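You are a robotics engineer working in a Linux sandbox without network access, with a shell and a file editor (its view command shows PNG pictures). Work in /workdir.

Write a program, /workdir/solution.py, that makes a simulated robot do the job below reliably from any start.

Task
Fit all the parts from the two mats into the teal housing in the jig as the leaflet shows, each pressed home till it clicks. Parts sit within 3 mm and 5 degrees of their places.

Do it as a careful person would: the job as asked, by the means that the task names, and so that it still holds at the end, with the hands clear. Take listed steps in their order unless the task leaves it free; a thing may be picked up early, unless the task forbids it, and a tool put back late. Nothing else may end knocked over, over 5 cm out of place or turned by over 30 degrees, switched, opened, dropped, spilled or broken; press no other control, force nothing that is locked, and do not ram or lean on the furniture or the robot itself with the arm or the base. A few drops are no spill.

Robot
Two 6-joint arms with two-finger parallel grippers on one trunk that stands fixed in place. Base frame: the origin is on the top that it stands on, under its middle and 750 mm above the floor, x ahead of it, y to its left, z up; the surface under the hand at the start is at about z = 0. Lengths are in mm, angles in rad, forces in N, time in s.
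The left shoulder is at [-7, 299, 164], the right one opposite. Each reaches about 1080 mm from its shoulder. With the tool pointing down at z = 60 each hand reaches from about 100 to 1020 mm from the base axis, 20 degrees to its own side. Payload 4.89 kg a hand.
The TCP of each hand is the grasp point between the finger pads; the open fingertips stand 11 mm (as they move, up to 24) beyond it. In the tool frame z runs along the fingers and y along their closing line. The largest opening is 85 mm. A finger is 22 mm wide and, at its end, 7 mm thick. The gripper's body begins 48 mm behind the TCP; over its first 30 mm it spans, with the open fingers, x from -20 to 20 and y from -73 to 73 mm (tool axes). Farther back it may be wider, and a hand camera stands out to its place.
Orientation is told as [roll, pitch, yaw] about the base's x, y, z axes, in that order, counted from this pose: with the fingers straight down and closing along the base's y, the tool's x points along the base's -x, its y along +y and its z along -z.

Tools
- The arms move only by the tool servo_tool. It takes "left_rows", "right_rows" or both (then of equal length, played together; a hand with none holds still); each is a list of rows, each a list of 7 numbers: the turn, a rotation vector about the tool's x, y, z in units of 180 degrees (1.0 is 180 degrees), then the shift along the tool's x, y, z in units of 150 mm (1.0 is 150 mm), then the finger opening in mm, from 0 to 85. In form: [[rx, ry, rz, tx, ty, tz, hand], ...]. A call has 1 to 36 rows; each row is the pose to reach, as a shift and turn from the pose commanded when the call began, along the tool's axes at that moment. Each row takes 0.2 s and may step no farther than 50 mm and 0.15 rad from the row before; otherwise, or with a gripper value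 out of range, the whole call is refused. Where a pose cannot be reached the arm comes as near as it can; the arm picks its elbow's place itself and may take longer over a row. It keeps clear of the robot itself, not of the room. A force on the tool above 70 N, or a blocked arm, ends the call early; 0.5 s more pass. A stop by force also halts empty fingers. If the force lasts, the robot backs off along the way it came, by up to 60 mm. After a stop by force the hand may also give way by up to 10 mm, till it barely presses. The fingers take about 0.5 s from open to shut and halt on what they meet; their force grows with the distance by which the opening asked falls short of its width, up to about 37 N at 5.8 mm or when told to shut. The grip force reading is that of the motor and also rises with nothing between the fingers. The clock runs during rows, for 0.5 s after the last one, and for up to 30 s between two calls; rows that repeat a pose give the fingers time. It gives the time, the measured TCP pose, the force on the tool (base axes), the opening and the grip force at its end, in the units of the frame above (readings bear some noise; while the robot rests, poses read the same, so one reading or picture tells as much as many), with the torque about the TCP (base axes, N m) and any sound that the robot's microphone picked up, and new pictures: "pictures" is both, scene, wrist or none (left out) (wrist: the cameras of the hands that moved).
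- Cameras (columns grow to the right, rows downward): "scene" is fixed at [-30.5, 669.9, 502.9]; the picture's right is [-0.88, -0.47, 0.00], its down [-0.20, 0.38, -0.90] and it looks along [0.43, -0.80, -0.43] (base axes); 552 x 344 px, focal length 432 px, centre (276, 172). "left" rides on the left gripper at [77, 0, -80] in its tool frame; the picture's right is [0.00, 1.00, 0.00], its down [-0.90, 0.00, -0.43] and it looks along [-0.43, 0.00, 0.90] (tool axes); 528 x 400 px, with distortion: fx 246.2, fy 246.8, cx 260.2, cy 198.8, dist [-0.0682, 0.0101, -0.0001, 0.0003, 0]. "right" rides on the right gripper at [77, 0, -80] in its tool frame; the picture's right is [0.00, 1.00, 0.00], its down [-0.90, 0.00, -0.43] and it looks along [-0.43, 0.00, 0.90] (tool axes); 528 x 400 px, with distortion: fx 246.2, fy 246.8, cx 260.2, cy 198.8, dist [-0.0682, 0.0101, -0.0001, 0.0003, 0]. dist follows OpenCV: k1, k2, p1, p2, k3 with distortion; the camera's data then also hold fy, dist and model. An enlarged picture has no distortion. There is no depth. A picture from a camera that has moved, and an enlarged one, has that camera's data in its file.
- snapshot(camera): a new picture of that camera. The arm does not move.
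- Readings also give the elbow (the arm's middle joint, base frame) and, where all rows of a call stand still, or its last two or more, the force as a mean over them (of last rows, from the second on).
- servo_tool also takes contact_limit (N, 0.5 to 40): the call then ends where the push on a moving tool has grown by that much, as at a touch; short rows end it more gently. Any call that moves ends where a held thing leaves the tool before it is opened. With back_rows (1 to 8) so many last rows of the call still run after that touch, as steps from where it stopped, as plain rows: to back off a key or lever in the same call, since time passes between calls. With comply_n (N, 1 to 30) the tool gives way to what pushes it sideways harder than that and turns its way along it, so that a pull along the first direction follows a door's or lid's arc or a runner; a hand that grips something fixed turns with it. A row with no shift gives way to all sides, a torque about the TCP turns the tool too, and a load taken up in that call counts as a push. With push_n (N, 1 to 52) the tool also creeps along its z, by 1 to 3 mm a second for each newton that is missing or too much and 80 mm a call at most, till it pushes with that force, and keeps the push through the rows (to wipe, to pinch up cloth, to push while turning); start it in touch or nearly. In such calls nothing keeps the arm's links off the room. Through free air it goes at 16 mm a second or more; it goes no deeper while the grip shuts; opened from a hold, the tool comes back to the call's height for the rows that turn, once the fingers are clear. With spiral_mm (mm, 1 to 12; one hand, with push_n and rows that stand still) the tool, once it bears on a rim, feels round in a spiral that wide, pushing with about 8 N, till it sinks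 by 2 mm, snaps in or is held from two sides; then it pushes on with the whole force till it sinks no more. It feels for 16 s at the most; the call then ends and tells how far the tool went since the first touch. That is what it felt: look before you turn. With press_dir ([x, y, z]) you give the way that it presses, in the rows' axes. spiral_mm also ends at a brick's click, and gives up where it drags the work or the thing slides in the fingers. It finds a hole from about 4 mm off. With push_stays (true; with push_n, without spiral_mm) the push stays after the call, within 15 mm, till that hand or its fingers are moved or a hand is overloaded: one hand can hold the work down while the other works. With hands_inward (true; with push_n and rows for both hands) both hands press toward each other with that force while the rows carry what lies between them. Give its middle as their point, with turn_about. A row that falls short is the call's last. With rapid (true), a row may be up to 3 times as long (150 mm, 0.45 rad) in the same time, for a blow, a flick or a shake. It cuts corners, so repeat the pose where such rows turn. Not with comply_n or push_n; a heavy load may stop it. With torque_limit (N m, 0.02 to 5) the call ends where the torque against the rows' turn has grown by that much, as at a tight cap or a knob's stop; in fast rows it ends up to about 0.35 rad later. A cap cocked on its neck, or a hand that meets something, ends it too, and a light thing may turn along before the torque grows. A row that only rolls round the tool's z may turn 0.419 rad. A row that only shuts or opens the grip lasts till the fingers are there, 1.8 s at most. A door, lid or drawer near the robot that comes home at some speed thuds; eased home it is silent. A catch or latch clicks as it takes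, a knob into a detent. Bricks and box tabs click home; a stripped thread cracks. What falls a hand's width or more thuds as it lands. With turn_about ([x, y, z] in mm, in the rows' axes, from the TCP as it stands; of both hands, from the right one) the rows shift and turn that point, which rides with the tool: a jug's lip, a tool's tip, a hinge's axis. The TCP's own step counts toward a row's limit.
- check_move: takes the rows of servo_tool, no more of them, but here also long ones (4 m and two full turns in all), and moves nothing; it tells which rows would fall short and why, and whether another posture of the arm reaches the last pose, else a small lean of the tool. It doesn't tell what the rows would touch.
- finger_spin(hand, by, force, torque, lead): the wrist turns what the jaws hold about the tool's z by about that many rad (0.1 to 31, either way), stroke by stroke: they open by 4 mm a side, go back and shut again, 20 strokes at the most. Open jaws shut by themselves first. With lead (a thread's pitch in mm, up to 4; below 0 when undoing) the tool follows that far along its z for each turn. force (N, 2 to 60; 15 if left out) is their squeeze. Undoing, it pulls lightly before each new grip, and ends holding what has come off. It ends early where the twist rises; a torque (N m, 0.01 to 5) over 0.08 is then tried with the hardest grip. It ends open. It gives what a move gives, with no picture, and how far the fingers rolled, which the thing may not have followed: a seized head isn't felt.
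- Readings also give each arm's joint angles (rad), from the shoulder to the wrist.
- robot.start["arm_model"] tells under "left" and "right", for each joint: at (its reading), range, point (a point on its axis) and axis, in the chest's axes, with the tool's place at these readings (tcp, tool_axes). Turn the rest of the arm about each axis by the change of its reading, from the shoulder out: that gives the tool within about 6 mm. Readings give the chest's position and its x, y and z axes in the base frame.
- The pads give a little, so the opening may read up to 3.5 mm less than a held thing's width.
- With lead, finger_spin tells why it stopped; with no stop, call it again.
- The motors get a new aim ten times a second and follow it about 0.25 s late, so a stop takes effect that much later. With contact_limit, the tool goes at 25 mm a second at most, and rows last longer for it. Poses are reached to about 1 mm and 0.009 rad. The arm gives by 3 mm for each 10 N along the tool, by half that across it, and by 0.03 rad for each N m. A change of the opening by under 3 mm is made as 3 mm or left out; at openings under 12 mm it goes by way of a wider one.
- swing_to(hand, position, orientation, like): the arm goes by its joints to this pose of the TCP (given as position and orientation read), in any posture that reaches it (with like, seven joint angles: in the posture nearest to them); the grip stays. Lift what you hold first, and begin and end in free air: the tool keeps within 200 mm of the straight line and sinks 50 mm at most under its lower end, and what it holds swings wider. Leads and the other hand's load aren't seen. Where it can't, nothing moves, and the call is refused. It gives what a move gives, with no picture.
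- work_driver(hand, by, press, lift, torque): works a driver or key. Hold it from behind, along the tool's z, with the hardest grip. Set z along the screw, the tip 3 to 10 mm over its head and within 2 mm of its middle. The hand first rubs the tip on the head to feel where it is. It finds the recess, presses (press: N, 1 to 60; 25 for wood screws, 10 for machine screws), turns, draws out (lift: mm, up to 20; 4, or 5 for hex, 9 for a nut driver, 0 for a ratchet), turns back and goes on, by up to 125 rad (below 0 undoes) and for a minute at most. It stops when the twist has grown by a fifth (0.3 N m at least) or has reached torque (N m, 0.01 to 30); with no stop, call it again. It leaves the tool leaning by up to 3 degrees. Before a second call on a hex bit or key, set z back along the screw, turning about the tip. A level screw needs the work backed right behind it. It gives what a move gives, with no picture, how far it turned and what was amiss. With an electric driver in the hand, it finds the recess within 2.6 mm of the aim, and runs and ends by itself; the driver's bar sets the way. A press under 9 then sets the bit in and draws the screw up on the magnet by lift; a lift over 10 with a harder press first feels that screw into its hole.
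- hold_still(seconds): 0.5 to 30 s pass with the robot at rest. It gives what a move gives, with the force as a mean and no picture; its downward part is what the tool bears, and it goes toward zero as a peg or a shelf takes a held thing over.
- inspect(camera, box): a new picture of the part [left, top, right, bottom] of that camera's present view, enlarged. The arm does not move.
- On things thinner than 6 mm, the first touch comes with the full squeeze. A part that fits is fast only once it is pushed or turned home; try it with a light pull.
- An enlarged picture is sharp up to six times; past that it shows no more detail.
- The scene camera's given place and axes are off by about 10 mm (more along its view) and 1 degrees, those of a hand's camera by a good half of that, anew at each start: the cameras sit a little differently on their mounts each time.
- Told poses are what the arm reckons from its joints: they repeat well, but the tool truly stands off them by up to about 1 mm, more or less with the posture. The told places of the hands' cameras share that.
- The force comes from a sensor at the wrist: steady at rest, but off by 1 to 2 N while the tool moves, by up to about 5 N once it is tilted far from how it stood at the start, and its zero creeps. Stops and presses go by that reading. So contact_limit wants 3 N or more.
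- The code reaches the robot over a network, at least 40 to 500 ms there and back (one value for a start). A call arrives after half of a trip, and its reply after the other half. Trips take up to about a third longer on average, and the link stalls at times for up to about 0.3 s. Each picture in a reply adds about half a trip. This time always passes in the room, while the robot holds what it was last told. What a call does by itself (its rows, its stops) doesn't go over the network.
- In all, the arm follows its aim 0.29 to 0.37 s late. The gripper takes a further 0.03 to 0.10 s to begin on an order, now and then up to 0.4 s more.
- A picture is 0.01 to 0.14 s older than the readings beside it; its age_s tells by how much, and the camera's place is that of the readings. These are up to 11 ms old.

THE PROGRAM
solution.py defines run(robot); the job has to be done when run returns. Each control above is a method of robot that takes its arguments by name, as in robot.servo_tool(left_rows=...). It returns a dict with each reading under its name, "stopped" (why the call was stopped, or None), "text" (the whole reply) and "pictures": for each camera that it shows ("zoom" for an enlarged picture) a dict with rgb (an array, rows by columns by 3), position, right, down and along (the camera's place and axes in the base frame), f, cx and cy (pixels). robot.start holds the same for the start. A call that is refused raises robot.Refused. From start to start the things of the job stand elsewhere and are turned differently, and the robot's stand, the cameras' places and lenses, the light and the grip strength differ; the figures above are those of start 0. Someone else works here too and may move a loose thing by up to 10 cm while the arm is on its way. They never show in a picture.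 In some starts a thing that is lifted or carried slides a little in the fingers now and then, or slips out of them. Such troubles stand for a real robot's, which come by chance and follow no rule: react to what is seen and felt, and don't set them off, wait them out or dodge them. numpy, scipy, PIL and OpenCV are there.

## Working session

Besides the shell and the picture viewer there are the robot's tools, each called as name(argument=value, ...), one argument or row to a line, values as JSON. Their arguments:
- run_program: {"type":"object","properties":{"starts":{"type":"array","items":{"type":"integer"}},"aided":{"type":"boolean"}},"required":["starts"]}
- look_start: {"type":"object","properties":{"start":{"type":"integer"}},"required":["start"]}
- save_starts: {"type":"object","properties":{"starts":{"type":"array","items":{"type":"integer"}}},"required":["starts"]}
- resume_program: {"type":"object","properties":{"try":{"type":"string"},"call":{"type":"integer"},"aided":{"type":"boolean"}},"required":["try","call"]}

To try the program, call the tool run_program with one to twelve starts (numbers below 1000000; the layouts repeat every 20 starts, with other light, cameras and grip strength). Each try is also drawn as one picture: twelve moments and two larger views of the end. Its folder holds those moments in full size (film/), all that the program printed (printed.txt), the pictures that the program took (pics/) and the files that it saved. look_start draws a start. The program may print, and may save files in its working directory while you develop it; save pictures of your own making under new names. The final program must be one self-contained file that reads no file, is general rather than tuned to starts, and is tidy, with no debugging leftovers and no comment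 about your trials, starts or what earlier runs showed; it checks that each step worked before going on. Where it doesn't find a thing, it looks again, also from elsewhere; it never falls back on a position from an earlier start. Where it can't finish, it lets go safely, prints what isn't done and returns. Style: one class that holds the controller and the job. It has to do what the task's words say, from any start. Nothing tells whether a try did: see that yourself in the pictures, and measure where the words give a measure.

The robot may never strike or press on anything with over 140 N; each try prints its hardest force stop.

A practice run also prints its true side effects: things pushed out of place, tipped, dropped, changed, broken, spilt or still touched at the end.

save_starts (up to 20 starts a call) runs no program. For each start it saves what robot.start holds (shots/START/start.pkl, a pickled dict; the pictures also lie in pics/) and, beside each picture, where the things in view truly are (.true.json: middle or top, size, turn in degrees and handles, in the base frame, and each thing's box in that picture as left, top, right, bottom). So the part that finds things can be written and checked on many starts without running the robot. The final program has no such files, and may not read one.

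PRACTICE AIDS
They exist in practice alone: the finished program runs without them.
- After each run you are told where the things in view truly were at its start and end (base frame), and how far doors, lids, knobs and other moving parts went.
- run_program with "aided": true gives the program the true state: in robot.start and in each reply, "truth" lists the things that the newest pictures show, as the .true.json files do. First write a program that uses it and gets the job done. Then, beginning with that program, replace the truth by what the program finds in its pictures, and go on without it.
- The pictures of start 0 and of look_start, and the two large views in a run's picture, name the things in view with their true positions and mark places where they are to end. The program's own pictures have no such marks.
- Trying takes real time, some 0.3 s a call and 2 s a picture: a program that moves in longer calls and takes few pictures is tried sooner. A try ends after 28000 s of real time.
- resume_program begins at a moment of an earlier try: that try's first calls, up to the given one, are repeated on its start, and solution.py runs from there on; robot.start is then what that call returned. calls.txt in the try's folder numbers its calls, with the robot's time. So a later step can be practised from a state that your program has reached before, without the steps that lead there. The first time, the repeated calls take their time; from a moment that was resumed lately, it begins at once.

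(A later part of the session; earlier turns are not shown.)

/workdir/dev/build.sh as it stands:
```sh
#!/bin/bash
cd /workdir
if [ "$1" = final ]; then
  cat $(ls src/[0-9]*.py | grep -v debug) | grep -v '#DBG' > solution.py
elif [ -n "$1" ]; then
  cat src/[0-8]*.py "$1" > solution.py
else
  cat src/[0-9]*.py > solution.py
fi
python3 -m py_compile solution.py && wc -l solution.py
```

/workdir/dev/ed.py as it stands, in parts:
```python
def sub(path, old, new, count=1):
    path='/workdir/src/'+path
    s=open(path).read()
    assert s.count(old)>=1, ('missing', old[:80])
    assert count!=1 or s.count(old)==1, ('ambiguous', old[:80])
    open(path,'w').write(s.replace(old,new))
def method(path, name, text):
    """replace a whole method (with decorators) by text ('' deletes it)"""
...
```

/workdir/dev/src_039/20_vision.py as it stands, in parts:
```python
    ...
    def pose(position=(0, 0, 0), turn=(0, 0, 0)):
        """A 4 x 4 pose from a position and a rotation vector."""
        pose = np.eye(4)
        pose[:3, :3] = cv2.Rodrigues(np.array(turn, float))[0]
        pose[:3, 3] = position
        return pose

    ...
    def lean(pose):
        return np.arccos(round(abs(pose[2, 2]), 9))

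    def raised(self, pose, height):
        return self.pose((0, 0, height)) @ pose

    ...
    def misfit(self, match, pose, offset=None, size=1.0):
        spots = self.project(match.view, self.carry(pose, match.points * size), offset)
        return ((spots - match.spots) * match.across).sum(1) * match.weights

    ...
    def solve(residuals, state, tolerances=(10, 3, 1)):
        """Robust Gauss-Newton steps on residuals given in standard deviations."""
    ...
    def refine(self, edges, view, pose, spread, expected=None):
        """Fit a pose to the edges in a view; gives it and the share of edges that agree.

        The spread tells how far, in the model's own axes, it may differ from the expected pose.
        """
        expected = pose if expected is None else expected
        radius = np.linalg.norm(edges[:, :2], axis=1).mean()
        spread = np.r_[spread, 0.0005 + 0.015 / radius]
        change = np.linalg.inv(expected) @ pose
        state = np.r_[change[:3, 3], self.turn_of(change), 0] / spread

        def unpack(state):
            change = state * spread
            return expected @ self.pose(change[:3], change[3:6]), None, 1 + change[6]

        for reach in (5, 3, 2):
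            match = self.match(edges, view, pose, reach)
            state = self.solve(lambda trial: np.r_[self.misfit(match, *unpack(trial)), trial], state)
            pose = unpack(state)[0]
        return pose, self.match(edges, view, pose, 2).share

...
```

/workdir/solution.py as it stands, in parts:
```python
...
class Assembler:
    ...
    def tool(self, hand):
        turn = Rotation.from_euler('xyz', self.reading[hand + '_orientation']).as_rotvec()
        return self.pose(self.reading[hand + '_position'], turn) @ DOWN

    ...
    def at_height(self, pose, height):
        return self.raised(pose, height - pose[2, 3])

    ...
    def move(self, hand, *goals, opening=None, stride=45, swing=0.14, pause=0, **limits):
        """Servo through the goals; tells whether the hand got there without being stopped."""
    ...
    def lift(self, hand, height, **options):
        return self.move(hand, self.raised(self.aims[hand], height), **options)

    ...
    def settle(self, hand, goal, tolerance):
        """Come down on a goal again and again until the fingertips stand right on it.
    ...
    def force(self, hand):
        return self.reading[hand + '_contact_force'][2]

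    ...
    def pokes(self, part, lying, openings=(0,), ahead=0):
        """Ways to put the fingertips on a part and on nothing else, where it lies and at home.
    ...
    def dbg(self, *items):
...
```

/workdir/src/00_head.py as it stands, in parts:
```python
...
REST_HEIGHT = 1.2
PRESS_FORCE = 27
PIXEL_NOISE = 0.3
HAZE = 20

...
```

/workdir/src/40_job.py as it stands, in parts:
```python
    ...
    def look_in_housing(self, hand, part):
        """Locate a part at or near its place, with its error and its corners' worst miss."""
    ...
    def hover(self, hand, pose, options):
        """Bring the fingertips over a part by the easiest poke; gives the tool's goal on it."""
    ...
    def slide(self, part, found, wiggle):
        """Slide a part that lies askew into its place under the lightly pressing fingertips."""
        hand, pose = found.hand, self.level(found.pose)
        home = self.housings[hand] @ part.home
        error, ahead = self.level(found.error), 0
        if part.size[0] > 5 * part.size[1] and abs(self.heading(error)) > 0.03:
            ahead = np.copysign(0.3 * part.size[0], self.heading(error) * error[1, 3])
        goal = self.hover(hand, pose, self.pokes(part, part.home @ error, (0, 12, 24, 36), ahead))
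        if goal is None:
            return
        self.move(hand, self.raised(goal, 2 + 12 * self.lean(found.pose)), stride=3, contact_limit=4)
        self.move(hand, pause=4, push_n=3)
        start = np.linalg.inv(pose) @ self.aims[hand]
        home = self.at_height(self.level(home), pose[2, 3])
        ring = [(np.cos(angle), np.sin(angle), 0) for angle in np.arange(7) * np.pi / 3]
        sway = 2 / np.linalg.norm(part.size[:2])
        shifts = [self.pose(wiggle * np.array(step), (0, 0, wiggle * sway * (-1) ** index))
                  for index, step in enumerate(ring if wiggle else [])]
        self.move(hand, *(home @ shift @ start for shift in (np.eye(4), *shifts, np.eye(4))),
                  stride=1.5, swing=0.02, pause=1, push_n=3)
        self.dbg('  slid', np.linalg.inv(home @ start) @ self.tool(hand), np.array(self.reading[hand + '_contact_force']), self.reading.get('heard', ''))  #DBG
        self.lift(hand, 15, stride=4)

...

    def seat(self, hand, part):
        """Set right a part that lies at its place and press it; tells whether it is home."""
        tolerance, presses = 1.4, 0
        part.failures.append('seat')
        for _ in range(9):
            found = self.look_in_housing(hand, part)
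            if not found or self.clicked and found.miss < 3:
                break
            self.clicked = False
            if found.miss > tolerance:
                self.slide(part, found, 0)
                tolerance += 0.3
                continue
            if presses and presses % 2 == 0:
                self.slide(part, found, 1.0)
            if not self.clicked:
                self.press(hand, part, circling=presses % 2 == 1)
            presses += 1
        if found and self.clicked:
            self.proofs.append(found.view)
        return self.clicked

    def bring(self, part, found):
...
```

```bash
cd /workdir; cp dev/src_039/40_job.py src/40_job.py; python3 - <<'E'
exec(open('dev/ed.py').read())
method('40_job.py','press','''
    def press(self, hand, part, shift):
        """Press on a part until it clicks or the force gets too high.

        A narrow part may tip under the edge of pitched fingers; the shift moves that edge outward.
        """
        goal = self.hover(hand, self.housings[hand] @ part.home, self.pokes(part, part.home))
        if goal is None:
            return
        outward = self.pose((-shift * np.copysign(1, goal[2, 0]), 0, 0))
        above = self.at_height(goal @ outward, goal[2, 3] + REST_HEIGHT + 2.5)
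        self.move(hand, above, stride=3)
        self.settle(hand, above, 0.5)
        idle = self.force(hand)
        trace = []  #DBG
        for _ in range(14):
            self.lift(hand, -1.5, stride=0.75)
            trace.append('%.1f:%.0f%s' % (self.tool(hand)[2, 3] - goal[2, 3], self.force(hand) - idle, self.reading.get('heard', '')))  #DBG
            if self.clicked or self.force(hand) - idle > PRESS_FORCE:
                break
        self.dbg('  press', *trace, 'c%d' % self.robot.calls)  #DBG
        self.lift(hand, 25, stride=5)
''')
method('40_job.py','seat','''
    def seat(self, hand, part):
        """Set right a part that lies at its place and press it; tells whether it is home."""
        tolerance, presses = 1.4, 0
        part.failures.append('seat')
        for _ in range(9):
            found = self.look_in_housing(hand, part)
            if not found or self.clicked and found.miss < 3:
                break
            self.clicked = False
            if found.miss > tolerance or presses:
                self.slide(part, found, wiggle=min(presses, 1))
                tolerance += 0.3
                if not presses:
                    continue
            if not self.clicked:
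                self.press(hand, part, PRESS_SHIFTS[presses % len(PRESS_SHIFTS)])
            presses += 1
        if found and self.clicked:
            self.proofs.append(found.view)
        return self.clicked
''')
sub('00_head.py','PRESS_FORCE = 27\n','PRESS_FORCE = 27\nPRESS_SHIFTS = (0.2, 0.8, -0.6)\n')
sub('40_job.py','''        self.move(hand, self.raised(goal, 2 + 12 * self.lean(found.pose)), stride=3, contact_limit=4)
''','''        above = self.raised(goal, 2 + 12 * self.lean(found.pose))
        self.move(hand, above, stride=3, contact_limit=4)
''')
sub('20_vision.py','''            state = self.solve(lambda trial: np.r_[self.misfit(match, *unpack(trial)), trial], state)
''','''            state = self.solve(lambda now: np.r_[self.misfit(match, *unpack(now)), now], state)
''')
E
diff dev/src_039/00_head.py src/00_head.py; sed -n 262,282p src/40_job.py; dev/build.sh final;  awk 'length>100 {print FILENAME": "FNR": "length}' solution.py; grep -n -B3 "# ------" solution.py | grep -v "^--" | head -40
```

```text
119a120,121
> PRESS_FORCE = 27
> PRESS_SHIFTS = (0.2, 0.8, -0.6)
            misses = sum(np.exp(-np.linalg.norm((grip.grasp - miss.grasp)[:2] / (2, 2, 2, 15)))
                         for miss in part.misses)
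            onward = np.cos(self.heading(found.pose @ grip.grasp @ DOWN) - self.tipping_yaw)
            return (grip.cost + 0.1 * twist + 10 * (twist > 2.9) + 5 * misses
                    - 5 * onward * (part.up == 'side'))

        self.move(hand, opening=part.size[:2].min() + 8, pause=2)
        grips = sorted(self.grips(part, hand, found.pose), key=effort)[:120]
        for spare, grip in product(SPARES, grips):
            if self.plan(hand, *(frame @ grip.grasp for frame in frames), spare=spare):
                self.dbg('  cost', grip.cost, 'direct', direct, 'spare', spare)  #DBG
                grip.direct = direct
                return grip
        part.failures.append(hand)
        return None

    def look_again(self, found):
        """Take a second, slanting look at a part, which tells its height; gives its pose."""
        hand, part, pose = found.hand, found.part, found.pose
        first = self.eye(found.view)[0][:3, 3] - pose[:3, 3]
        starts = [self.pose(first / first[2] * rise) @ pose for rise in np.arange(-10, 11, 2)]
1317 solution.py
163-                                    up='side' if size[2] > height else 'back'))
164-                      for size in sorted(sizes) if size[2] < 10 * size[1]]
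165-        return part
166:    # ---------------------------------------------------------------- geometry
200-        return np.array([[a * (size[0] / 2 + margin), b * (size[1] / 2 + margin), 0]
201-                         for a in (-1, 1) for b in (-1, 1)])
202-
203:    # ------------------------------------------------------------- edge models
263-                edges.append(pocket)
264-        return np.vstack(edges)
265-
266:    # ------------------------------------------------------------------ vision
471-        return Record(hand=views[0].hand, camera=views[0].camera, focal=focal, centre=centre,
472-                      image=image)
473-
474:    # ------------------------------------------------------------------ motion
643-            goals.append(self.upright(point - sight - camera[:3, 3], turned, pitch))
644-        return self.travel(hand, goals, **options)
645-
646:    # --------------------------------------------------------------- clearance
779-                    options.append((cost, poke, opening))
780-                    break
781-        return options
782:    # ------------------------------------------------------- finding the bench
922-                spots.append((cost + sum(self.strain(hand, spot) for hand in self.housings), spot))
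923-        return [spot for _, spot in sorted(spots, key=lambda item: item[0])[:10]]
924-
925:    # ----------------------------------------------------------- finding parts
1017-        return (part.stand is not None and np.abs(pose - part.stand)[:3, :3].max() < 0.05
1018-                and np.hypot(*(pose - part.stand)[:2, 3]) < 1.5)
1019-
1020:    # ---------------------------------------------------------- handling parts
```

```bash
cd /workdir; sed -i 's/PRESS_SHIFTS = (0.2, 0.8, -0.6)/PRESS_SHIFTS = (0, 0.8, -0.6)/' src/00_head.py; sed -i '1i\\' src/20_vision.py src/40_job.py; head -2 src/30_motion.py | cat -A | cut -c1-40; dev/build.sh final; grep -n -B2 "# ------" solution.py | grep -v "^--" | cut -c1-60; tail -22 solution.py; cp -r src dev/src_048
```

```text
    # ----------------------------------
$
1319 solution.py
165-        return part
166-
167:    # --------------------------------------------------
202-                         for a in (-1, 1) for b in (-1, 
203-
204:    # --------------------------------------------------
265-        return np.vstack(edges)
266-
267:    # --------------------------------------------------
473-                      image=image)
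474-
475:    # --------------------------------------------------
645-        return self.travel(hand, goals, **options)
646-
647:    # --------------------------------------------------
782-        return options
783-
784:    # --------------------------------------------------
925-        return [spot for _, spot in sorted(spots, key=la
926-
927:    # --------------------------------------------------
1020-                and np.hypot(*(pose - part.stand)[:2, 3
1021-
1022:    # -------------------------------------------------
        if self.housings:
            self.scan_mats()
        return bool(self.housings)

    def run(self):
        try:
            for part in self.parts if self.prepare() else []:
                if not self.fit(part):
                    break
                self.fitted.append(part.name)
                self.stamp_part(self.relief, part)
        except self.robot.Refused as refusal:
            print('The robot refused a move:', refusal)
        self.let_go()
        for hand in HANDS:
            self.park(hand)
        missing = [part.name for part in self.parts if part.name not in self.fitted]
        print('Not fitted: ' + ', '.join(missing) if missing else 'All parts clicked home.')


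def run(robot):
    Assembler(robot).run()
```

run_program(
  starts=[60,61,62,63,64,65,66,67,68,69,70,71],
)

```text
start 60: the program ran to its end; ended at 1191 s after 801 calls; force stops 0; side effects: none; picture: runs/048_start60/film.png
truly, at the start (base frame, mm): main camera middle [362.0, 87.0, 15.0], turned -91.0 degrees; wide-angle camera middle [362.0, 141.0, 14.0], turned -91.0 degrees; earpiece speaker middle [363.0, 193.0, 14.0], turned -91.0 degrees; selfie camera middle [363.0, 241.0, 14.0], turned -91.0 degrees; headphone socket middle [285.0, 244.0, 14.0], turned -91.0 degrees; mainboard middle [388.0, -229.0, 13.0], turned -88.0 degrees; battery pack middle [274.0, 98.0, 14.0], turned -91.0 degrees; side key module middle [304.0, -264.0, 13.0], turned -88.0 degrees; aerial module middle [306.0, -312.0, 13.0], turned -88.0 degrees; charging board middle [198.0, -237.0, 14.0], turned -88.0 degrees; card reader middle [391.0, -296.0, 12.0], turned -88.0 degrees; shield can middle [393.0, -350.0, 12.0], turned -88.0 degrees; charging coil middle [285.0, 182.0, 12.0], turned -91.0 degrees; link board middle [292.0, -217.0, 12.0], turned -88.0 degrees; short cover plate middle [208.0, -318.0, 12.0], turned -88.0 degrees; leaflet middle [614.0, -70.0, 133.0], turned -90.0 degrees
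truly, at the end (base frame, mm): main camera middle [375.0, -46.0, 15.0], turned -90.0 degrees; wide-angle camera middle [354.0, -46.0, 15.0], turned -90.0 degrees; mainboard middle [354.0, -81.0, 13.0], turned -90.0 degrees; battery pack middle [301.0, -62.0, 14.0], turned -90.0 degrees; aerial module middle [281.0, -97.0, 13.0], turned -90.0 degrees; buzzer motor middle [255.0, -45.0, 14.0], turned -89.0 degrees; loudspeaker middle [239.0, -47.0, 14.0], turned -90.0 degrees; charging board middle [245.0, -84.0, 14.0], turned -90.0 degrees; card reader middle [354.0, -69.0, 17.0], turned -91.0 degrees; shield can middle [354.0, -85.0, 17.0], turned -90.0 degrees; charging coil middle [303.0, -61.0, 18.0], turned -90.0 degrees; link board middle [301.0, -97.0, 17.0], turned -90.0 degrees; short cover plate middle [378.0, -80.0, 18.0], turned -91.0 degrees; long cover plate middle [239.0, -70.0, 18.0], turned -90.0 degrees
All parts clicked home.

start 61: the program ran to its end; ended at 1356 s after 856 calls; force stops 0; side effects: none; picture: runs/048_start61/film.png
truly, at the start (base frame, mm): main camera middle [416.0, 91.0, 15.0], turned -92.0 degrees; wide-angle camera middle [418.0, 145.0, 14.0], turned -92.0 degrees; earpiece speaker middle [419.0, 197.0, 14.0], turned -92.0 degrees; selfie camera middle [421.0, 245.0, 14.0], turned -92.0 degrees; headphone socket middle [343.0, 249.0, 14.0], turned -92.0 degrees; mainboard middle [416.0, -244.0, 13.0], turned -89.0 degrees; battery pack middle [328.0, 104.0, 14.0], turned -92.0 degrees; side key module middle [331.0, -279.0, 13.0], turned -89.0 degrees; aerial module middle [332.0, -327.0, 13.0], turned -89.0 degrees; buzzer motor middle [234.0, 153.0, 13.0], turned -92.0 degrees; loudspeaker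 middle [232.0, 97.0, 14.0], turned -92.0 degrees; charging board middle [226.0, -249.0, 14.0], turned -89.0 degrees; card reader middle [418.0, -312.0, 12.0], turned -89.0 degrees; shield can middle [419.0, -366.0, 12.0], turned -89.0 degrees; charging coil middle [341.0, 188.0, 12.0], turned -92.0 degrees; link board middle [320.0, -231.0, 12.0], turned -89.0 degrees
truly, at the end (base frame, mm): main camera middle [375.0, -46.0, 15.0], turned -89.0 degrees; wide-angle camera middle [354.0, -46.0, 15.0], turned -89.0 degrees; earpiece speaker middle [380.0, -69.0, 14.0], turned -91.0 degrees; selfie camera middle [380.0, -86.0, 14.0], turned -90.0 degrees; headphone socket middle [378.0, -99.0, 14.0], turned -90.0 degrees; mainboard middle [354.0, -81.0, 13.0], turned -91.0 degrees; battery pack middle [301.0, -62.0, 14.0], turned -90.0 degrees; side key module middle [319.0, -98.0, 13.0], turned -90.0 degrees; aerial module middle [281.0, -98.0, 13.0], turned -91.0 degrees; buzzer motor middle [255.0, -45.0, 14.0], turned -90.0 degrees; loudspeaker middle [239.0, -47.0, 14.0], turned -90.0 degrees; charging board middle [245.0, -84.0, 14.0], turned -90.0 degrees; card reader middle [354.0, -69.0, 17.0], turned -89.0 degrees; shield can middle [354.0, -85.0, 17.0], turned -89.0 degrees; charging coil middle [303.0, -62.0, 18.0], turned -90.0 degrees; link board middle [301.0, -97.0, 17.0], turned -91.0 degrees
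All parts clicked home.

start 62: the program ran to its end; ended at 1570 s after 872 calls; force stops 0; side effects: none; picture: runs/048_start62/film.png
truly, at the start (base frame, mm): main camera middle [414.0, 160.0, 15.0], turned -80.0 degrees; wide-angle camera middle [405.0, 213.0, 14.0], turned -80.0 degrees; earpiece speaker middle [396.0, 265.0, 14.0], turned -80.0 degrees; selfie camera middle [388.0, 312.0, 14.0], turned -80.0 degrees; headphone socket middle [311.0, 301.0, 14.0], turned -80.0 degrees; mainboard middle [351.0, -163.0, 13.0], turned -82.0 degrees; battery pack middle [325.0, 155.0, 14.0], turned -80.0 degrees; side key module middle [270.0, -206.0, 13.0], turned -82.0 degrees; aerial module middle [276.0, -254.0, 13.0], turned -82.0 degrees; buzzer motor middle [223.0, 185.0, 13.0], turned -80.0 degrees; loudspeaker middle [232.0, 130.0, 14.0], turned -80.0 degrees; card reader middle [360.0, -231.0, 12.0], turned -82.0 degrees; shield can middle [367.0, -284.0, 12.0], turned -82.0 degrees; charging coil middle [321.0, 240.0, 12.0], turned -80.0 degrees; link board middle [254.0, -160.0, 12.0], turned -82.0 degrees; long cover plate middle [210.0, 262.0, 12.0], turned -80.0 degrees
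truly, at the end (base frame, mm): main camera middle [375.0, 4.0, 15.0], turned -90.0 degrees; wide-angle camera middle [354.0, 4.0, 15.0], turned -90.0 degrees; earpiece speaker middle [380.0, -19.0, 14.0], turned -90.0 degrees; selfie camera middle [379.0, -37.0, 14.0], turned -92.0 degrees; mainboard middle [354.0, -31.0, 13.0], turned -90.0 degrees; battery pack middle [300.0, -12.0, 14.0], turned -90.0 degrees; aerial module middle [280.0, -48.0, 13.0], turned -90.0 degrees; buzzer motor middle [255.0, 5.0, 14.0], turned -90.0 degrees; loudspeaker middle [239.0, 3.0, 14.0], turned -90.0 degrees; charging board middle [245.0, -34.0, 14.0], turned -90.0 degrees; card reader middle [354.0, -19.0, 17.0], turned -89.0 degrees; shield can middle [354.0, -36.0, 17.0], turned -89.0 degrees; charging coil middle [302.0, -12.0, 18.0], turned -89.0 degrees; link board middle [300.0, -48.0, 17.0], turned -90.0 degrees; short cover plate middle [378.0, -30.0, 18.0], turned -91.0 degrees; long cover plate middle [238.0, -20.0, 18.0], turned -90.0 degrees
All parts clicked home.

start 63: the program ran to its end; ended at 1440 s after 834 calls; force stops 0; side effects: none; picture: runs/048_start63/film.png
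truly, at the start (base frame, mm): main camera middle [390.0, 18.0, 15.0], turned -95.0 degrees; wide-angle camera middle [395.0, 71.0, 14.0], turned -95.0 degrees; earpiece speaker middle [400.0, 123.0, 14.0], turned -95.0 degrees; selfie camera middle [404.0, 171.0, 14.0], turned -95.0 degrees; headphone socket middle [327.0, 180.0, 14.0], turned -95.0 degrees; mainboard middle [386.0, -297.0, 13.0], turned -100.0 degrees; battery pack middle [303.0, 36.0, 14.0], turned -95.0 degrees; side key module middle [296.0, -313.0, 13.0], turned -100.0 degrees; aerial module middle [287.0, -361.0, 13.0], turned -100.0 degrees; buzzer motor middle [212.0, 90.0, 13.0], turned -95.0 degrees; loudspeaker middle [207.0, 35.0, 14.0], turned -95.0 degrees; charging board middle [199.0, -264.0, 14.0], turned -100.0 degrees; card reader middle [374.0, -364.0, 12.0], turned -100.0 degrees; shield can middle [365.0, -417.0, 12.0], turned -100.0 degrees; charging coil middle [321.0, 118.0, 12.0], turned -95.0 degrees; link board middle [295.0, -264.0, 12.0], turned -100.0 degrees
truly, at the end (base frame, mm): main camera middle [375.0, -96.0, 15.0], turned -90.0 degrees; wide-angle camera middle [354.0, -96.0, 15.0], turned -90.0 degrees; earpiece speaker middle [380.0, -119.0, 14.0], turned -90.0 degrees; selfie camera middle [379.0, -136.0, 14.0], turned -90.0 degrees; headphone socket middle [378.0, -149.0, 14.0], turned -90.0 degrees; mainboard middle [354.0, -131.0, 13.0], turned -91.0 degrees; battery pack middle [300.0, -112.0, 14.0], turned -90.0 degrees; side key module middle [319.0, -148.0, 13.0], turned -90.0 degrees; aerial module middle [281.0, -148.0, 13.0], turned -90.0 degrees; buzzer motor middle [255.0, -95.0, 14.0], turned -90.0 degrees; loudspeaker middle [239.0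, -97.0, 14.0], turned -91.0 degrees; charging board middle [245.0, -134.0, 14.0], turned -90.0 degrees; card reader middle [354.0, -119.0, 17.0], turned -90.0 degrees; shield can middle [354.0, -135.0, 17.0], turned -89.0 degrees; charging coil middle [302.0, -112.0, 18.0], turned -89.0 degrees; link board middle [301.0, -147.0, 17.0], turned -89.0 degrees
All parts clicked home.

start 64: the program ran to its end; ended at 1213 s after 877 calls; force stops 0; side effects: none; picture: runs/048_start64/film.png
truly, at the start (base frame, mm): main camera middle [395.0, 87.0, 15.0], turned -86.0 degrees; wide-angle camera middle [392.0, 141.0, 14.0], turned -86.0 degrees; earpiece speaker middle [389.0, 193.0, 14.0], turned -86.0 degrees; selfie camera middle [386.0, 241.0, 14.0], turned -86.0 degrees; headphone socket middle [308.0, 238.0, 14.0], turned -86.0 degrees; mainboard middle [402.0, -221.0, 13.0], turned -91.0 degrees; battery pack middle [307.0, 91.0, 14.0], turned -86.0 degrees; side key module middle [315.0, -251.0, 13.0], turned -91.0 degrees; aerial module middle [314.0, -299.0, 13.0], turned -91.0 degrees; buzzer motor middle [208.0, 131.0, 13.0], turned -86.0 degrees; loudspeaker middle [211.0, 76.0, 14.0], turned -86.0 degrees; charging board middle [212.0, -216.0, 14.0], turned -91.0 degrees; card reader middle [400.0, -289.0, 12.0], turned -91.0 degrees; shield can middle [399.0, -343.0, 12.0], turned -91.0 degrees; charging coil middle [311.0, 176.0, 12.0], turned -86.0 degrees; link board middle [307.0, -203.0, 12.0], turned -91.0 degrees
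truly, at the end (base frame, mm): main camera middle [375.0, -46.0, 15.0], turned -90.0 degrees; wide-angle camera middle [354.0, -46.0, 15.0], turned -90.0 degrees; earpiece speaker middle [380.0, -69.0, 14.0], turned -90.0 degrees; selfie camera middle [379.0, -87.0, 14.0], turned -90.0 degrees; mainboard middle [354.0, -81.0, 13.0], turned -90.0 degrees; battery pack middle [300.0, -62.0, 14.0], turned -90.0 degrees; aerial module middle [280.0, -98.0, 13.0], turned -90.0 degrees; buzzer motor middle [255.0, -45.0, 14.0], turned -90.0 degrees; loudspeaker middle [239.0, -48.0, 14.0], turned -89.0 degrees; charging board middle [245.0, -85.0, 14.0], turned -90.0 degrees; charging coil middle [302.0, -62.0, 18.0], turned -90.0 degrees; link board middle [300.0, -98.0, 17.0], turned -90.0 degrees; long cover plate middle [239.0, -70.0, 18.0], turned -90.0 degrees
All parts clicked home.

start 65: the program ran to its end; ended at 1194 s after 942 calls; force stops 0; side effects: none; picture: runs/048_start65/film.png
truly, at the start (base frame, mm): main camera middle [351.0, 141.0, 15.0], turned -61.0 degrees; mainboard middle [420.0, -237.0, 13.0], turned -85.0 degrees; battery pack middle [270.0, 107.0, 14.0], turned -61.0 degrees; side key module middle [338.0, -277.0, 13.0], turned -85.0 degrees; aerial module middle [342.0, -325.0, 13.0], turned -85.0 degrees; loudspeaker middle [190.0, 52.0, 14.0], turned -61.0 degrees; charging board middle [231.0, -254.0, 14.0], turned -85.0 degrees; card reader middle [427.0, -305.0, 12.0], turned -85.0 degrees; shield can middle [431.0, -359.0, 12.0], turned -85.0 degrees; charging coil middle [237.0, 185.0, 12.0], turned -61.0 degrees; link board middle [323.0, -230.0, 12.0], turned -85.0 degrees; short cover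 plate middle [244.0, -335.0, 12.0], turned -85.0 degrees; long cover plate middle [125.0, 169.0, 12.0], turned -61.0 degrees; leaflet middle [614.0, -70.0, 133.0], turned -90.0 degrees; parts mat middle [335.0, -309.0, 6.0], turned -85.0 degrees; scuffed housing middle [473.0, -70.0, 5.0], turned 3.0 degrees
truly, at the end (base frame, mm): main camera middle [375.0, -46.0, 15.0], turned -90.0 degrees; mainboard middle [354.0, -81.0, 13.0], turned -90.0 degrees; battery pack middle [301.0, -62.0, 14.0], turned -90.0 degrees; side key module middle [319.0, -98.0, 13.0], turned -90.0 degrees; aerial module middle [281.0, -98.0, 13.0], turned -89.0 degrees; buzzer motor middle [255.0, -45.0, 14.0], turned -89.0 degrees; loudspeaker middle [239.0, -48.0, 14.0], turned -90.0 degrees; charging board middle [245.0, -85.0, 14.0], turned -90.0 degrees; card reader middle [354.0, -69.0, 17.0], turned -89.0 degrees; shield can middle [354.0, -86.0, 17.0], turned -91.0 degrees; charging coil middle [303.0, -62.0, 18.0], turned -90.0 degrees; link board middle [301.0, -98.0, 17.0], turned -91.0 degrees; short cover plate middle [378.0, -80.0, 18.0], turned -90.0 degrees; long cover plate middle [239.0, -70.0, 18.0], turned -90.0 degrees
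All parts clicked home.

start 66: the program ran to its end; ended at 1527 s after 876 calls; force stops 0; side effects: none; picture: runs/048_start66/film.png
truly, at the start (base frame, mm): main camera middle [422.0, 193.0, 15.0], turned -95.0 degrees; wide-angle camera middle [427.0, 246.0, 14.0], turned -95.0 degrees; earpiece speaker middle [431.0, 298.0, 14.0], turned -95.0 degrees; selfie camera middle [434.0, 346.0, 14.0], turned -95.0 degrees; headphone socket middle [357.0, 354.0, 14.0], turned -95.0 degrees; mainboard middle [359.0, -129.0, 13.0], turned -106.0 degrees; battery pack middle [335.0, 209.0, 14.0], turned -95.0 degrees; side key module middle [267.0, -136.0, 13.0], turned -106.0 degrees; aerial module middle [254.0, -182.0, 13.0], turned -106.0 degrees; buzzer motor middle [243.0, 263.0, 13.0], turned -95.0 degrees; loudspeaker middle [239.0, 207.0, 14.0], turned -95.0 degrees; charging board middle [176.0, -76.0, 14.0], turned -106.0 degrees; card reader middle [340.0, -195.0, 12.0], turned -106.0 degrees; charging coil middle [352.0, 292.0, 12.0], turned -95.0 degrees; link board middle [271.0, -87.0, 12.0], turned -106.0 degrees; short cover plate middle [159.0, -157.0, 12.0], turned -106.0 degrees
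truly, at the end (base frame, mm): main camera middle [375.0, 54.0, 15.0], turned -91.0 degrees; wide-angle camera middle [354.0, 54.0, 15.0], turned -90.0 degrees; earpiece speaker middle [380.0, 31.0, 14.0], turned -90.0 degrees; selfie camera middle [380.0, 14.0, 14.0], turned -89.0 degrees; headphone socket middle [378.0, 1.0, 14.0], turned -90.0 degrees; mainboard middle [354.0, 19.0, 13.0], turned -90.0 degrees; battery pack middle [301.0, 38.0, 14.0], turned -90.0 degrees; aerial module middle [281.0, 3.0, 13.0], turned -90.0 degrees; buzzer motor middle [255.0, 55.0, 14.0], turned -90.0 degrees; loudspeaker middle [239.0, 53.0, 14.0], turned -91.0 degrees; charging board middle [245.0, 16.0, 14.0], turned -90.0 degrees; card reader middle [354.0, 31.0, 17.0], turned -90.0 degrees; shield can middle [354.0, 15.0, 17.0], turned -91.0 degrees; charging coil middle [303.0, 38.0, 18.0], turned -89.0 degrees; link board middle [301.0, 3.0, 17.0], turned -91.0 degrees; short cover plate middle [378.0, 20.0, 18.0], turned -91.0 degrees
All parts clicked home.

start 67: the program ran to its end; ended at 1146 s after 847 calls; force stops 0; side effects: none; picture: runs/048_start67/film.png
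truly, at the start (base frame, mm): main camera middle [397.0, 161.0, 15.0], turned -93.0 degrees; wide-angle camera middle [401.0, 215.0, 14.0], turned -93.0 degrees; earpiece speaker middle [404.0, 267.0, 14.0], turned -93.0 degrees; selfie camera middle [407.0, 315.0, 14.0], turned -93.0 degrees; headphone socket middle [329.0, 322.0, 14.0], turned -93.0 degrees; mainboard middle [347.0, -153.0, 13.0], turned -99.0 degrees; battery pack middle [310.0, 177.0, 14.0], turned -93.0 degrees; side key module middle [257.0, -172.0, 13.0], turned -99.0 degrees; aerial module middle [250.0, -219.0, 13.0], turned -99.0 degrees; buzzer motor middle [217.0, 228.0, 13.0], turned -93.0 degrees; loudspeaker middle [214.0, 173.0, 14.0], turned -93.0 degrees; charging board middle [159.0, -125.0, 14.0], turned -99.0 degrees; charging coil middle [325.0, 260.0, 12.0], turned -93.0 degrees; link board middle [254.0, -123.0, 12.0], turned -99.0 degrees; long cover plate middle [222.0, 306.0, 12.0], turned -93.0 degrees; leaflet middle [614.0, 30.0, 133.0], turned -90.0 degrees
truly, at the end (base frame, mm): main camera middle [375.0, 54.0, 15.0], turned -90.0 degrees; wide-angle camera middle [354.0, 54.0, 15.0], turned -90.0 degrees; earpiece speaker middle [380.0, 31.0, 14.0], turned -90.0 degrees; selfie camera middle [380.0, 13.0, 14.0], turned -90.0 degrees; mainboard middle [354.0, 19.0, 13.0], turned -90.0 degrees; battery pack middle [301.0, 38.0, 14.0], turned -90.0 degrees; aerial module middle [281.0, 2.0, 13.0], turned -90.0 degrees; buzzer motor middle [255.0, 55.0, 14.0], turned -90.0 degrees; loudspeaker middle [239.0, 52.0, 14.0], turned -90.0 degrees; charging board middle [245.0, 15.0, 14.0], turned -90.0 degrees; card reader middle [354.0, 31.0, 17.0], turned -89.0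 degrees; charging coil middle [303.0, 38.0, 18.0], turned -90.0 degrees; link board middle [301.0, 2.0, 17.0], turned -90.0 degrees; short cover plate middle [378.0, 20.0, 18.0], turned -91.0 degrees; long cover plate middle [239.0, 30.0, 18.0], turned -89.0 degrees
All parts clicked home.

start 68: the program ran to its end; ended at 1434 s after 831 calls; force stops 0; side effects: none; picture: runs/048_start68/film.png
truly, at the start (base frame, mm): main camera middle [375.0, 175.0, 15.0], turned -96.0 degrees; wide-angle camera middle [381.0, 229.0, 14.0], turned -96.0 degrees; earpiece speaker middle [387.0, 280.0, 14.0], turned -96.0 degrees; selfie camera middle [392.0, 328.0, 14.0], turned -96.0 degrees; mainboard middle [453.0, -142.0, 13.0], turned -87.0 degrees; battery pack middle [289.0, 195.0, 14.0], turned -96.0 degrees; side key module middle [369.0, -179.0, 13.0], turned -87.0 degrees; aerial module middle [372.0, -227.0, 13.0], turned -87.0 degrees; buzzer motor middle [198.0, 251.0, 13.0], turned -96.0 degrees; loudspeaker middle [192.0, 196.0, 14.0], turned -96.0 degrees; charging board middle [263.0, -153.0, 14.0], turned -87.0 degrees; card reader middle [457.0, -210.0, 12.0], turned -87.0 degrees; shield can middle [460.0, -264.0, 12.0], turned -87.0 degrees; charging coil middle [308.0, 277.0, 12.0], turned -96.0 degrees; link board middle [356.0, -132.0, 12.0], turned -87.0 degrees; short cover plate middle [274.0, -235.0, 12.0], turned -87.0 degrees
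truly, at the end (base frame, mm): main camera middle [375.0, 54.0, 15.0], turned -90.0 degrees; wide-angle camera middle [354.0, 54.0, 15.0], turned -90.0 degrees; earpiece speaker middle [380.0, 31.0, 14.0], turned -90.0 degrees; selfie camera middle [379.0, 13.0, 14.0], turned -90.0 degrees; mainboard middle [354.0, 19.0, 13.0], turned -90.0 degrees; battery pack middle [300.0, 38.0, 14.0], turned -90.0 degrees; side key module middle [319.0, 2.0, 13.0], turned -91.0 degrees; aerial module middle [280.0, 2.0, 13.0], turned -90.0 degrees; buzzer motor middle [255.0, 55.0, 14.0], turned -90.0 degrees; loudspeaker middle [239.0, 52.0, 14.0], turned -90.0 degrees; charging board middle [245.0, 15.0, 14.0], turned -90.0 degrees; card reader middle [354.0, 31.0, 17.0], turned -90.0 degrees; shield can middle [354.0, 14.0, 17.0], turned -89.0 degrees; charging coil middle [302.0, 38.0, 18.0], turned -90.0 degrees; link board middle [300.0, 2.0, 17.0], turned -89.0 degrees; short cover plate middle [378.0, 20.0, 18.0], turned -91.0 degrees
All parts clicked home.

start 69: the program ran to its end; ended at 1515 s after 857 calls; force stops 0; side effects: none; picture: runs/048_start69/film.png
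truly, at the start (base frame, mm): main camera middle [436.0, 135.0, 15.0], turned -75.0 degrees; wide-angle camera middle [422.0, 187.0, 14.0], turned -75.0 degrees; mainboard middle [407.0, -230.0, 13.0], turned -80.0 degrees; battery pack middle [349.0, 121.0, 14.0], turned -75.0 degrees; side key module middle [328.0, -277.0, 13.0], turned -80.0 degrees; aerial module middle [337.0, -324.0, 13.0], turned -80.0 degrees; loudspeaker middle [259.0, 87.0, 14.0], turned -75.0 degrees; charging board middle [220.0, -264.0, 14.0], turned -80.0 degrees; card reader middle [419.0, -297.0, 12.0], turned -80.0 degrees; shield can middle [429.0, -350.0, 12.0], turned -80.0 degrees; charging coil middle [336.0, 205.0, 12.0], turned -75.0 degrees; link board middle [309.0, -232.0, 12.0], turned -80.0 degrees; short cover plate middle [240.0, -344.0, 12.0], turned -80.0 degrees; long cover plate middle [224.0, 216.0, 12.0], turned -75.0 degrees; leaflet middle [614.0, -70.0, 133.0], turned -90.0 degrees; scuffed housing middle [473.0, -70.0, 5.0], turned 3.0 degrees
truly, at the end (base frame, mm): main camera middle [375.0, -46.0, 15.0], turned -90.0 degrees; wide-angle camera middle [354.0, -46.0, 15.0], turned -90.0 degrees; mainboard middle [354.0, -81.0, 13.0], turned -90.0 degrees; battery pack middle [300.0, -62.0, 14.0], turned -90.0 degrees; aerial module middle [280.0, -98.0, 13.0], turned -91.0 degrees; buzzer motor middle [255.0, -45.0, 14.0], turned -90.0 degrees; loudspeaker middle [239.0, -48.0, 14.0], turned -90.0 degrees; charging board middle [245.0, -85.0, 14.0], turned -90.0 degrees; card reader middle [354.0, -69.0, 17.0], turned -91.0 degrees; shield can middle [354.0, -86.0, 17.0], turned -88.0 degrees; charging coil middle [302.0, -62.0, 18.0], turned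 -90.0 degrees; link board middle [300.0, -98.0, 17.0], turned -90.0 degrees; short cover plate middle [378.0, -80.0, 18.0], turned -90.0 degrees; long cover plate middle [239.0, -70.0, 18.0], turned -90.0 degrees
All parts clicked home.

start 70: the program ran to its end; ended at 1139 s after 889 calls; force stops 0; side effects: none; picture: runs/048_start70/film.png
truly, at the start (base frame, mm): main camera middle [360.0, 50.0, 15.0], turned -78.0 degrees; wide-angle camera middle [349.0, 102.0, 14.0], turned -78.0 degrees; earpiece speaker middle [338.0, 153.0, 14.0], turned -78.0 degrees; selfie camera middle [328.0, 200.0, 14.0], turned -78.0 degrees; headphone socket middle [251.0, 186.0, 14.0], turned -78.0 degrees; mainboard middle [387.0, -283.0, 13.0], turned -74.0 degrees; battery pack middle [272.0, 41.0, 14.0], turned -78.0 degrees; side key module middle [313.0, -338.0, 13.0], turned -74.0 degrees; aerial module middle [327.0, -384.0, 13.0], turned -74.0 degrees; buzzer motor middle [169.0, 66.0, 13.0], turned -78.0 degrees; loudspeaker middle [180.0, 11.0, 14.0], turned -78.0 degrees; charging board middle [205.0, -336.0, 14.0], turned -74.0 degrees; card reader middle [406.0, -348.0, 12.0], turned -74.0 degrees; shield can middle [421.0, -400.0, 12.0], turned -74.0 degrees; charging coil middle [264.0, 125.0, 12.0], turned -78.0 degrees; link board middle [290.0, -294.0, 12.0], turned -74.0 degrees
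truly, at the end (base frame, mm): main camera middle [375.0, -96.0, 15.0], turned -90.0 degrees; wide-angle camera middle [354.0, -96.0, 15.0], turned -90.0 degrees; earpiece speaker middle [380.0, -119.0, 14.0], turned -89.0 degrees; selfie camera middle [380.0, -137.0, 14.0], turned -90.0 degrees; headphone socket middle [378.0, -149.0, 14.0], turned -91.0 degrees; mainboard middle [354.0, -131.0, 13.0], turned -90.0 degrees; battery pack middle [301.0, -112.0, 14.0], turned -90.0 degrees; side key module middle [319.0, -148.0, 13.0], turned -90.0 degrees; aerial module middle [281.0, -148.0, 13.0], turned -90.0 degrees; buzzer motor middle [255.0, -95.0, 14.0], turned -90.0 degrees; loudspeaker middle [239.0, -98.0, 14.0], turned -90.0 degrees; charging board middle [245.0, -135.0, 14.0], turned -90.0 degrees; card reader middle [354.0, -119.0, 17.0], turned -90.0 degrees; shield can middle [354.0, -136.0, 17.0], turned -91.0 degrees; charging coil middle [303.0, -112.0, 18.0], turned -90.0 degrees; link board middle [301.0, -148.0, 17.0], turned -90.0 degrees
All parts clicked home.

start 71: the program ran to its end; ended at 1433 s after 854 calls; force stops 0; side effects: none; picture: runs/048_start71/film.png
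truly, at the start (base frame, mm): main camera middle [406.0, 205.0, 15.0], turned -91.0 degrees; mainboard middle [344.0, -153.0, 13.0], turned -99.0 degrees; battery pack middle [318.0, 216.0, 14.0], turned -91.0 degrees; side key module middle [254.0, -172.0, 13.0], turned -99.0 degrees; aerial module middle [247.0, -219.0, 13.0], turned -99.0 degrees; loudspeaker middle [222.0, 208.0, 14.0], turned -91.0 degrees; charging board middle [157.0, -124.0, 14.0], turned -99.0 degrees; charging coil middle [329.0, 300.0, 12.0], turned -91.0 degrees; link board middle [252.0, -123.0, 12.0], turned -99.0 degrees; short cover plate middle [150.0, -206.0, 12.0], turned -99.0 degrees; long cover plate middle [224.0, 342.0, 12.0], turned -91.0 degrees; leaflet middle [614.0, 30.0, 133.0], turned -90.0 degrees; scuffed housing middle [473.0, 30.0, 5.0], turned 3.0 degrees; parts mat middle [315.0, 279.0, 6.0], turned -91.0 degrees
truly, at the end (base frame, mm): main camera middle [375.0, 54.0, 15.0], turned -90.0 degrees; mainboard middle [354.0, 19.0, 13.0], turned -90.0 degrees; battery pack middle [301.0, 38.0, 14.0], turned -90.0 degrees; aerial module middle [281.0, 2.0, 13.0], turned -91.0 degrees; buzzer motor middle [255.0, 55.0, 14.0], turned -90.0 degrees; loudspeaker middle [239.0, 52.0, 14.0], turned -90.0 degrees; charging board middle [245.0, 15.0, 14.0], turned -89.0 degrees; charging coil middle [303.0, 38.0, 18.0], turned -90.0 degrees; link board middle [301.0, 2.0, 17.0], turned -90.0 degrees; short cover plate middle [378.0, 20.0, 18.0], turned -91.0 degrees; long cover plate middle [239.0, 30.0, 18.0], turned -90.0 degrees
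All parts clicked home.
```

```bash
cd /workdir; cp solution.py dev/final_048.py; ls runs/048_start65 runs/048_start65/film; ls runs/048_start65/pics | tail -4
```

```text
runs/048_start65:
calls.txt
film
film.png
pics
printed.txt
solution.py

runs/048_start65/film:
00_0s.png
01_42s.png
02_81s.png
03_151s.png
04_216s.png
05_309s.png
06_382s.png
07_523s.png
08_723s.png
09_898s.png
10_1055s.png
11_1194s.png
979_zoom.json
979_zoom.png
994_zoom.json
994_zoom.png
```

View /workdir/runs/048_start65/film.png

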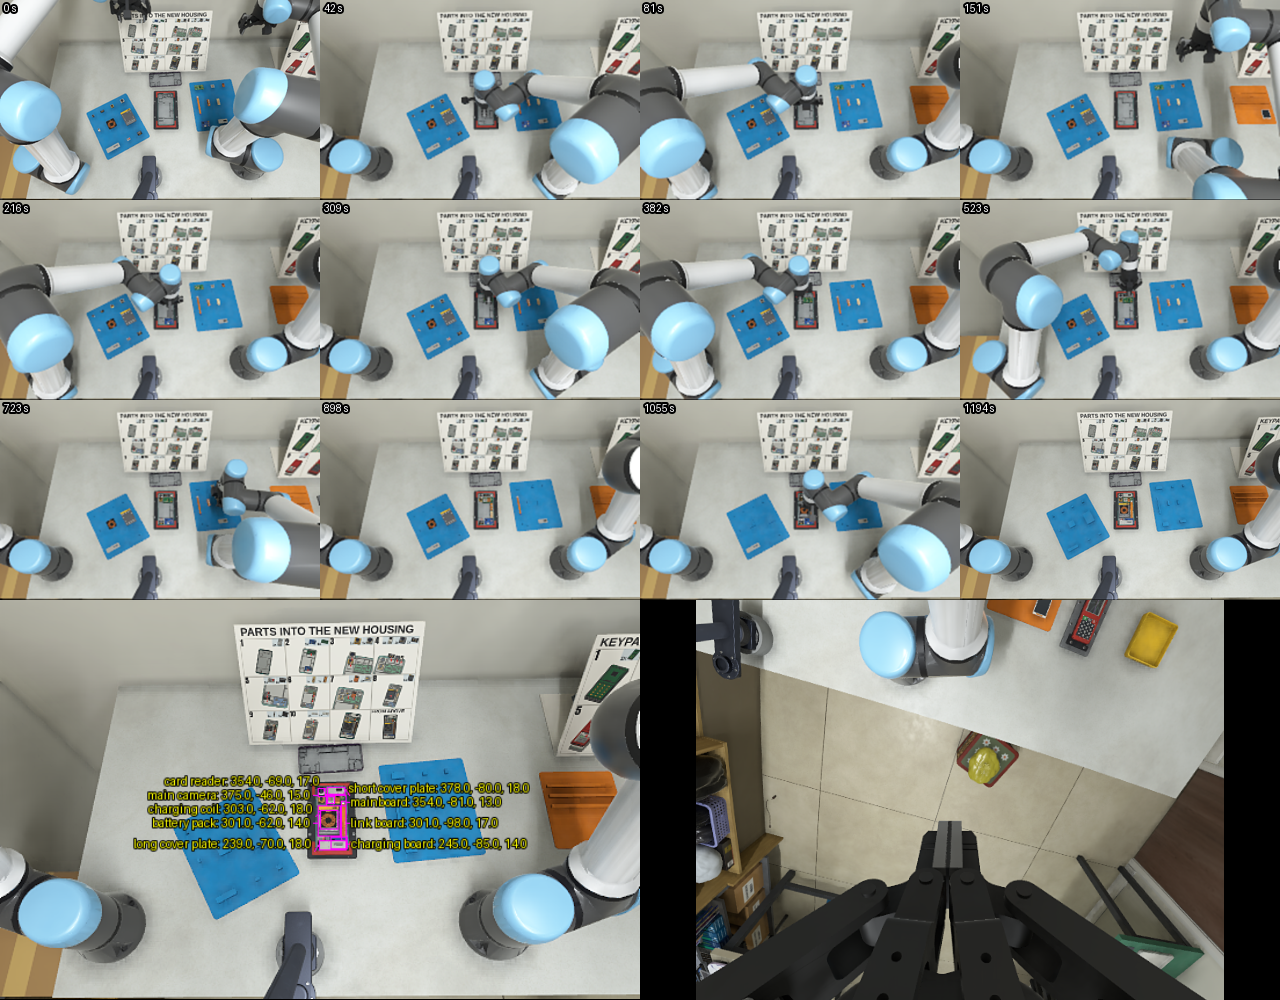

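```bash
cd /workdir; for d in runs/048*; do echo -n "$d scans: "; awk '{printf "%s", ($4=="inspect")?"i":"."}' $d/calls.txt | grep -o "iiii" | wc -l; done; cat dev/drops.py; dev/build.sh dev/e7.py
```

```text
runs/048_start60 scans: 3
runs/048_start61 scans: 3
runs/048_start62 scans: 4
runs/048_start63 scans: 3
runs/048_start64 scans: 4
runs/048_start65 scans: 4
runs/048_start66 scans: 3
runs/048_start67 scans: 3
runs/048_start68 scans: 3
runs/048_start69 scans: 3
runs/048_start70 scans: 3
runs/048_start71 scans: 3
import sys,glob,re
for run in sorted(glob.glob('/workdir/runs/%s*'%sys.argv[1])):
    txt=open(run+'/log.txt').read()
    if 'DROP' not in txt: continue
    print('##',run[-14:])
    for blk in txt.split('\n== ')[1:]:
        name=re.match(r'[a-z\- ]+',blk).group().strip()
        ok='True' in (re.findall(r'RESULT.*',blk) or ['?'])[0]
        if ok and len(sys.argv)<3: continue
        out=[]
        m=re.search(r'DROP \[(.*?)\].*(c\d+)',blk)
        if m: out.append('@'+','.join('%d'%float(x) for x in m.group(1).split()[:2])+m.group(2))
        for l in blk.split('DROP')[-1].split('\n')[1:]:
            w=l.replace('[',' ').replace(']',' ').split()
            if not w: continue
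            if w[0]=='peaks': out.append('|P'+(re.findall(r'\d\.\d\d',l) or [''])[0][1:])
            elif w[0]=='look': out.append('L%s'%w[3][1:] if float(w[3])<1 else 'L1'); out[-1]+=w[1] if len(out)<4 else ''
            elif w[0]=='found': out.append(w[1].upper())
            elif w[0]=='aside': out.append('AS%d'%float(w[3]))
            elif w[0]=='again': out.append('A'+w[3][1:])
            elif w[0]=='support': out.append('z%.1f'%float(w[1]))
            elif w[0]=='bite': out.append('b%.1f'%float(w[1]))
            elif w[0]=='grasp': out.append('w%s'%w[-1][:-3])
            elif w[0]=='grip': out.append('g%s/%s'%(w[1][:-1],w[2][:-3]))
            elif w[0]=='!' and 'left the' in l: out.append('LEFT')
            elif w[0] in('release','slid','press'): out.append(w[0][:3])
        print(' ',name,'OK' if ok else '',' '.join(out)[:420])
1461 solution.py
```

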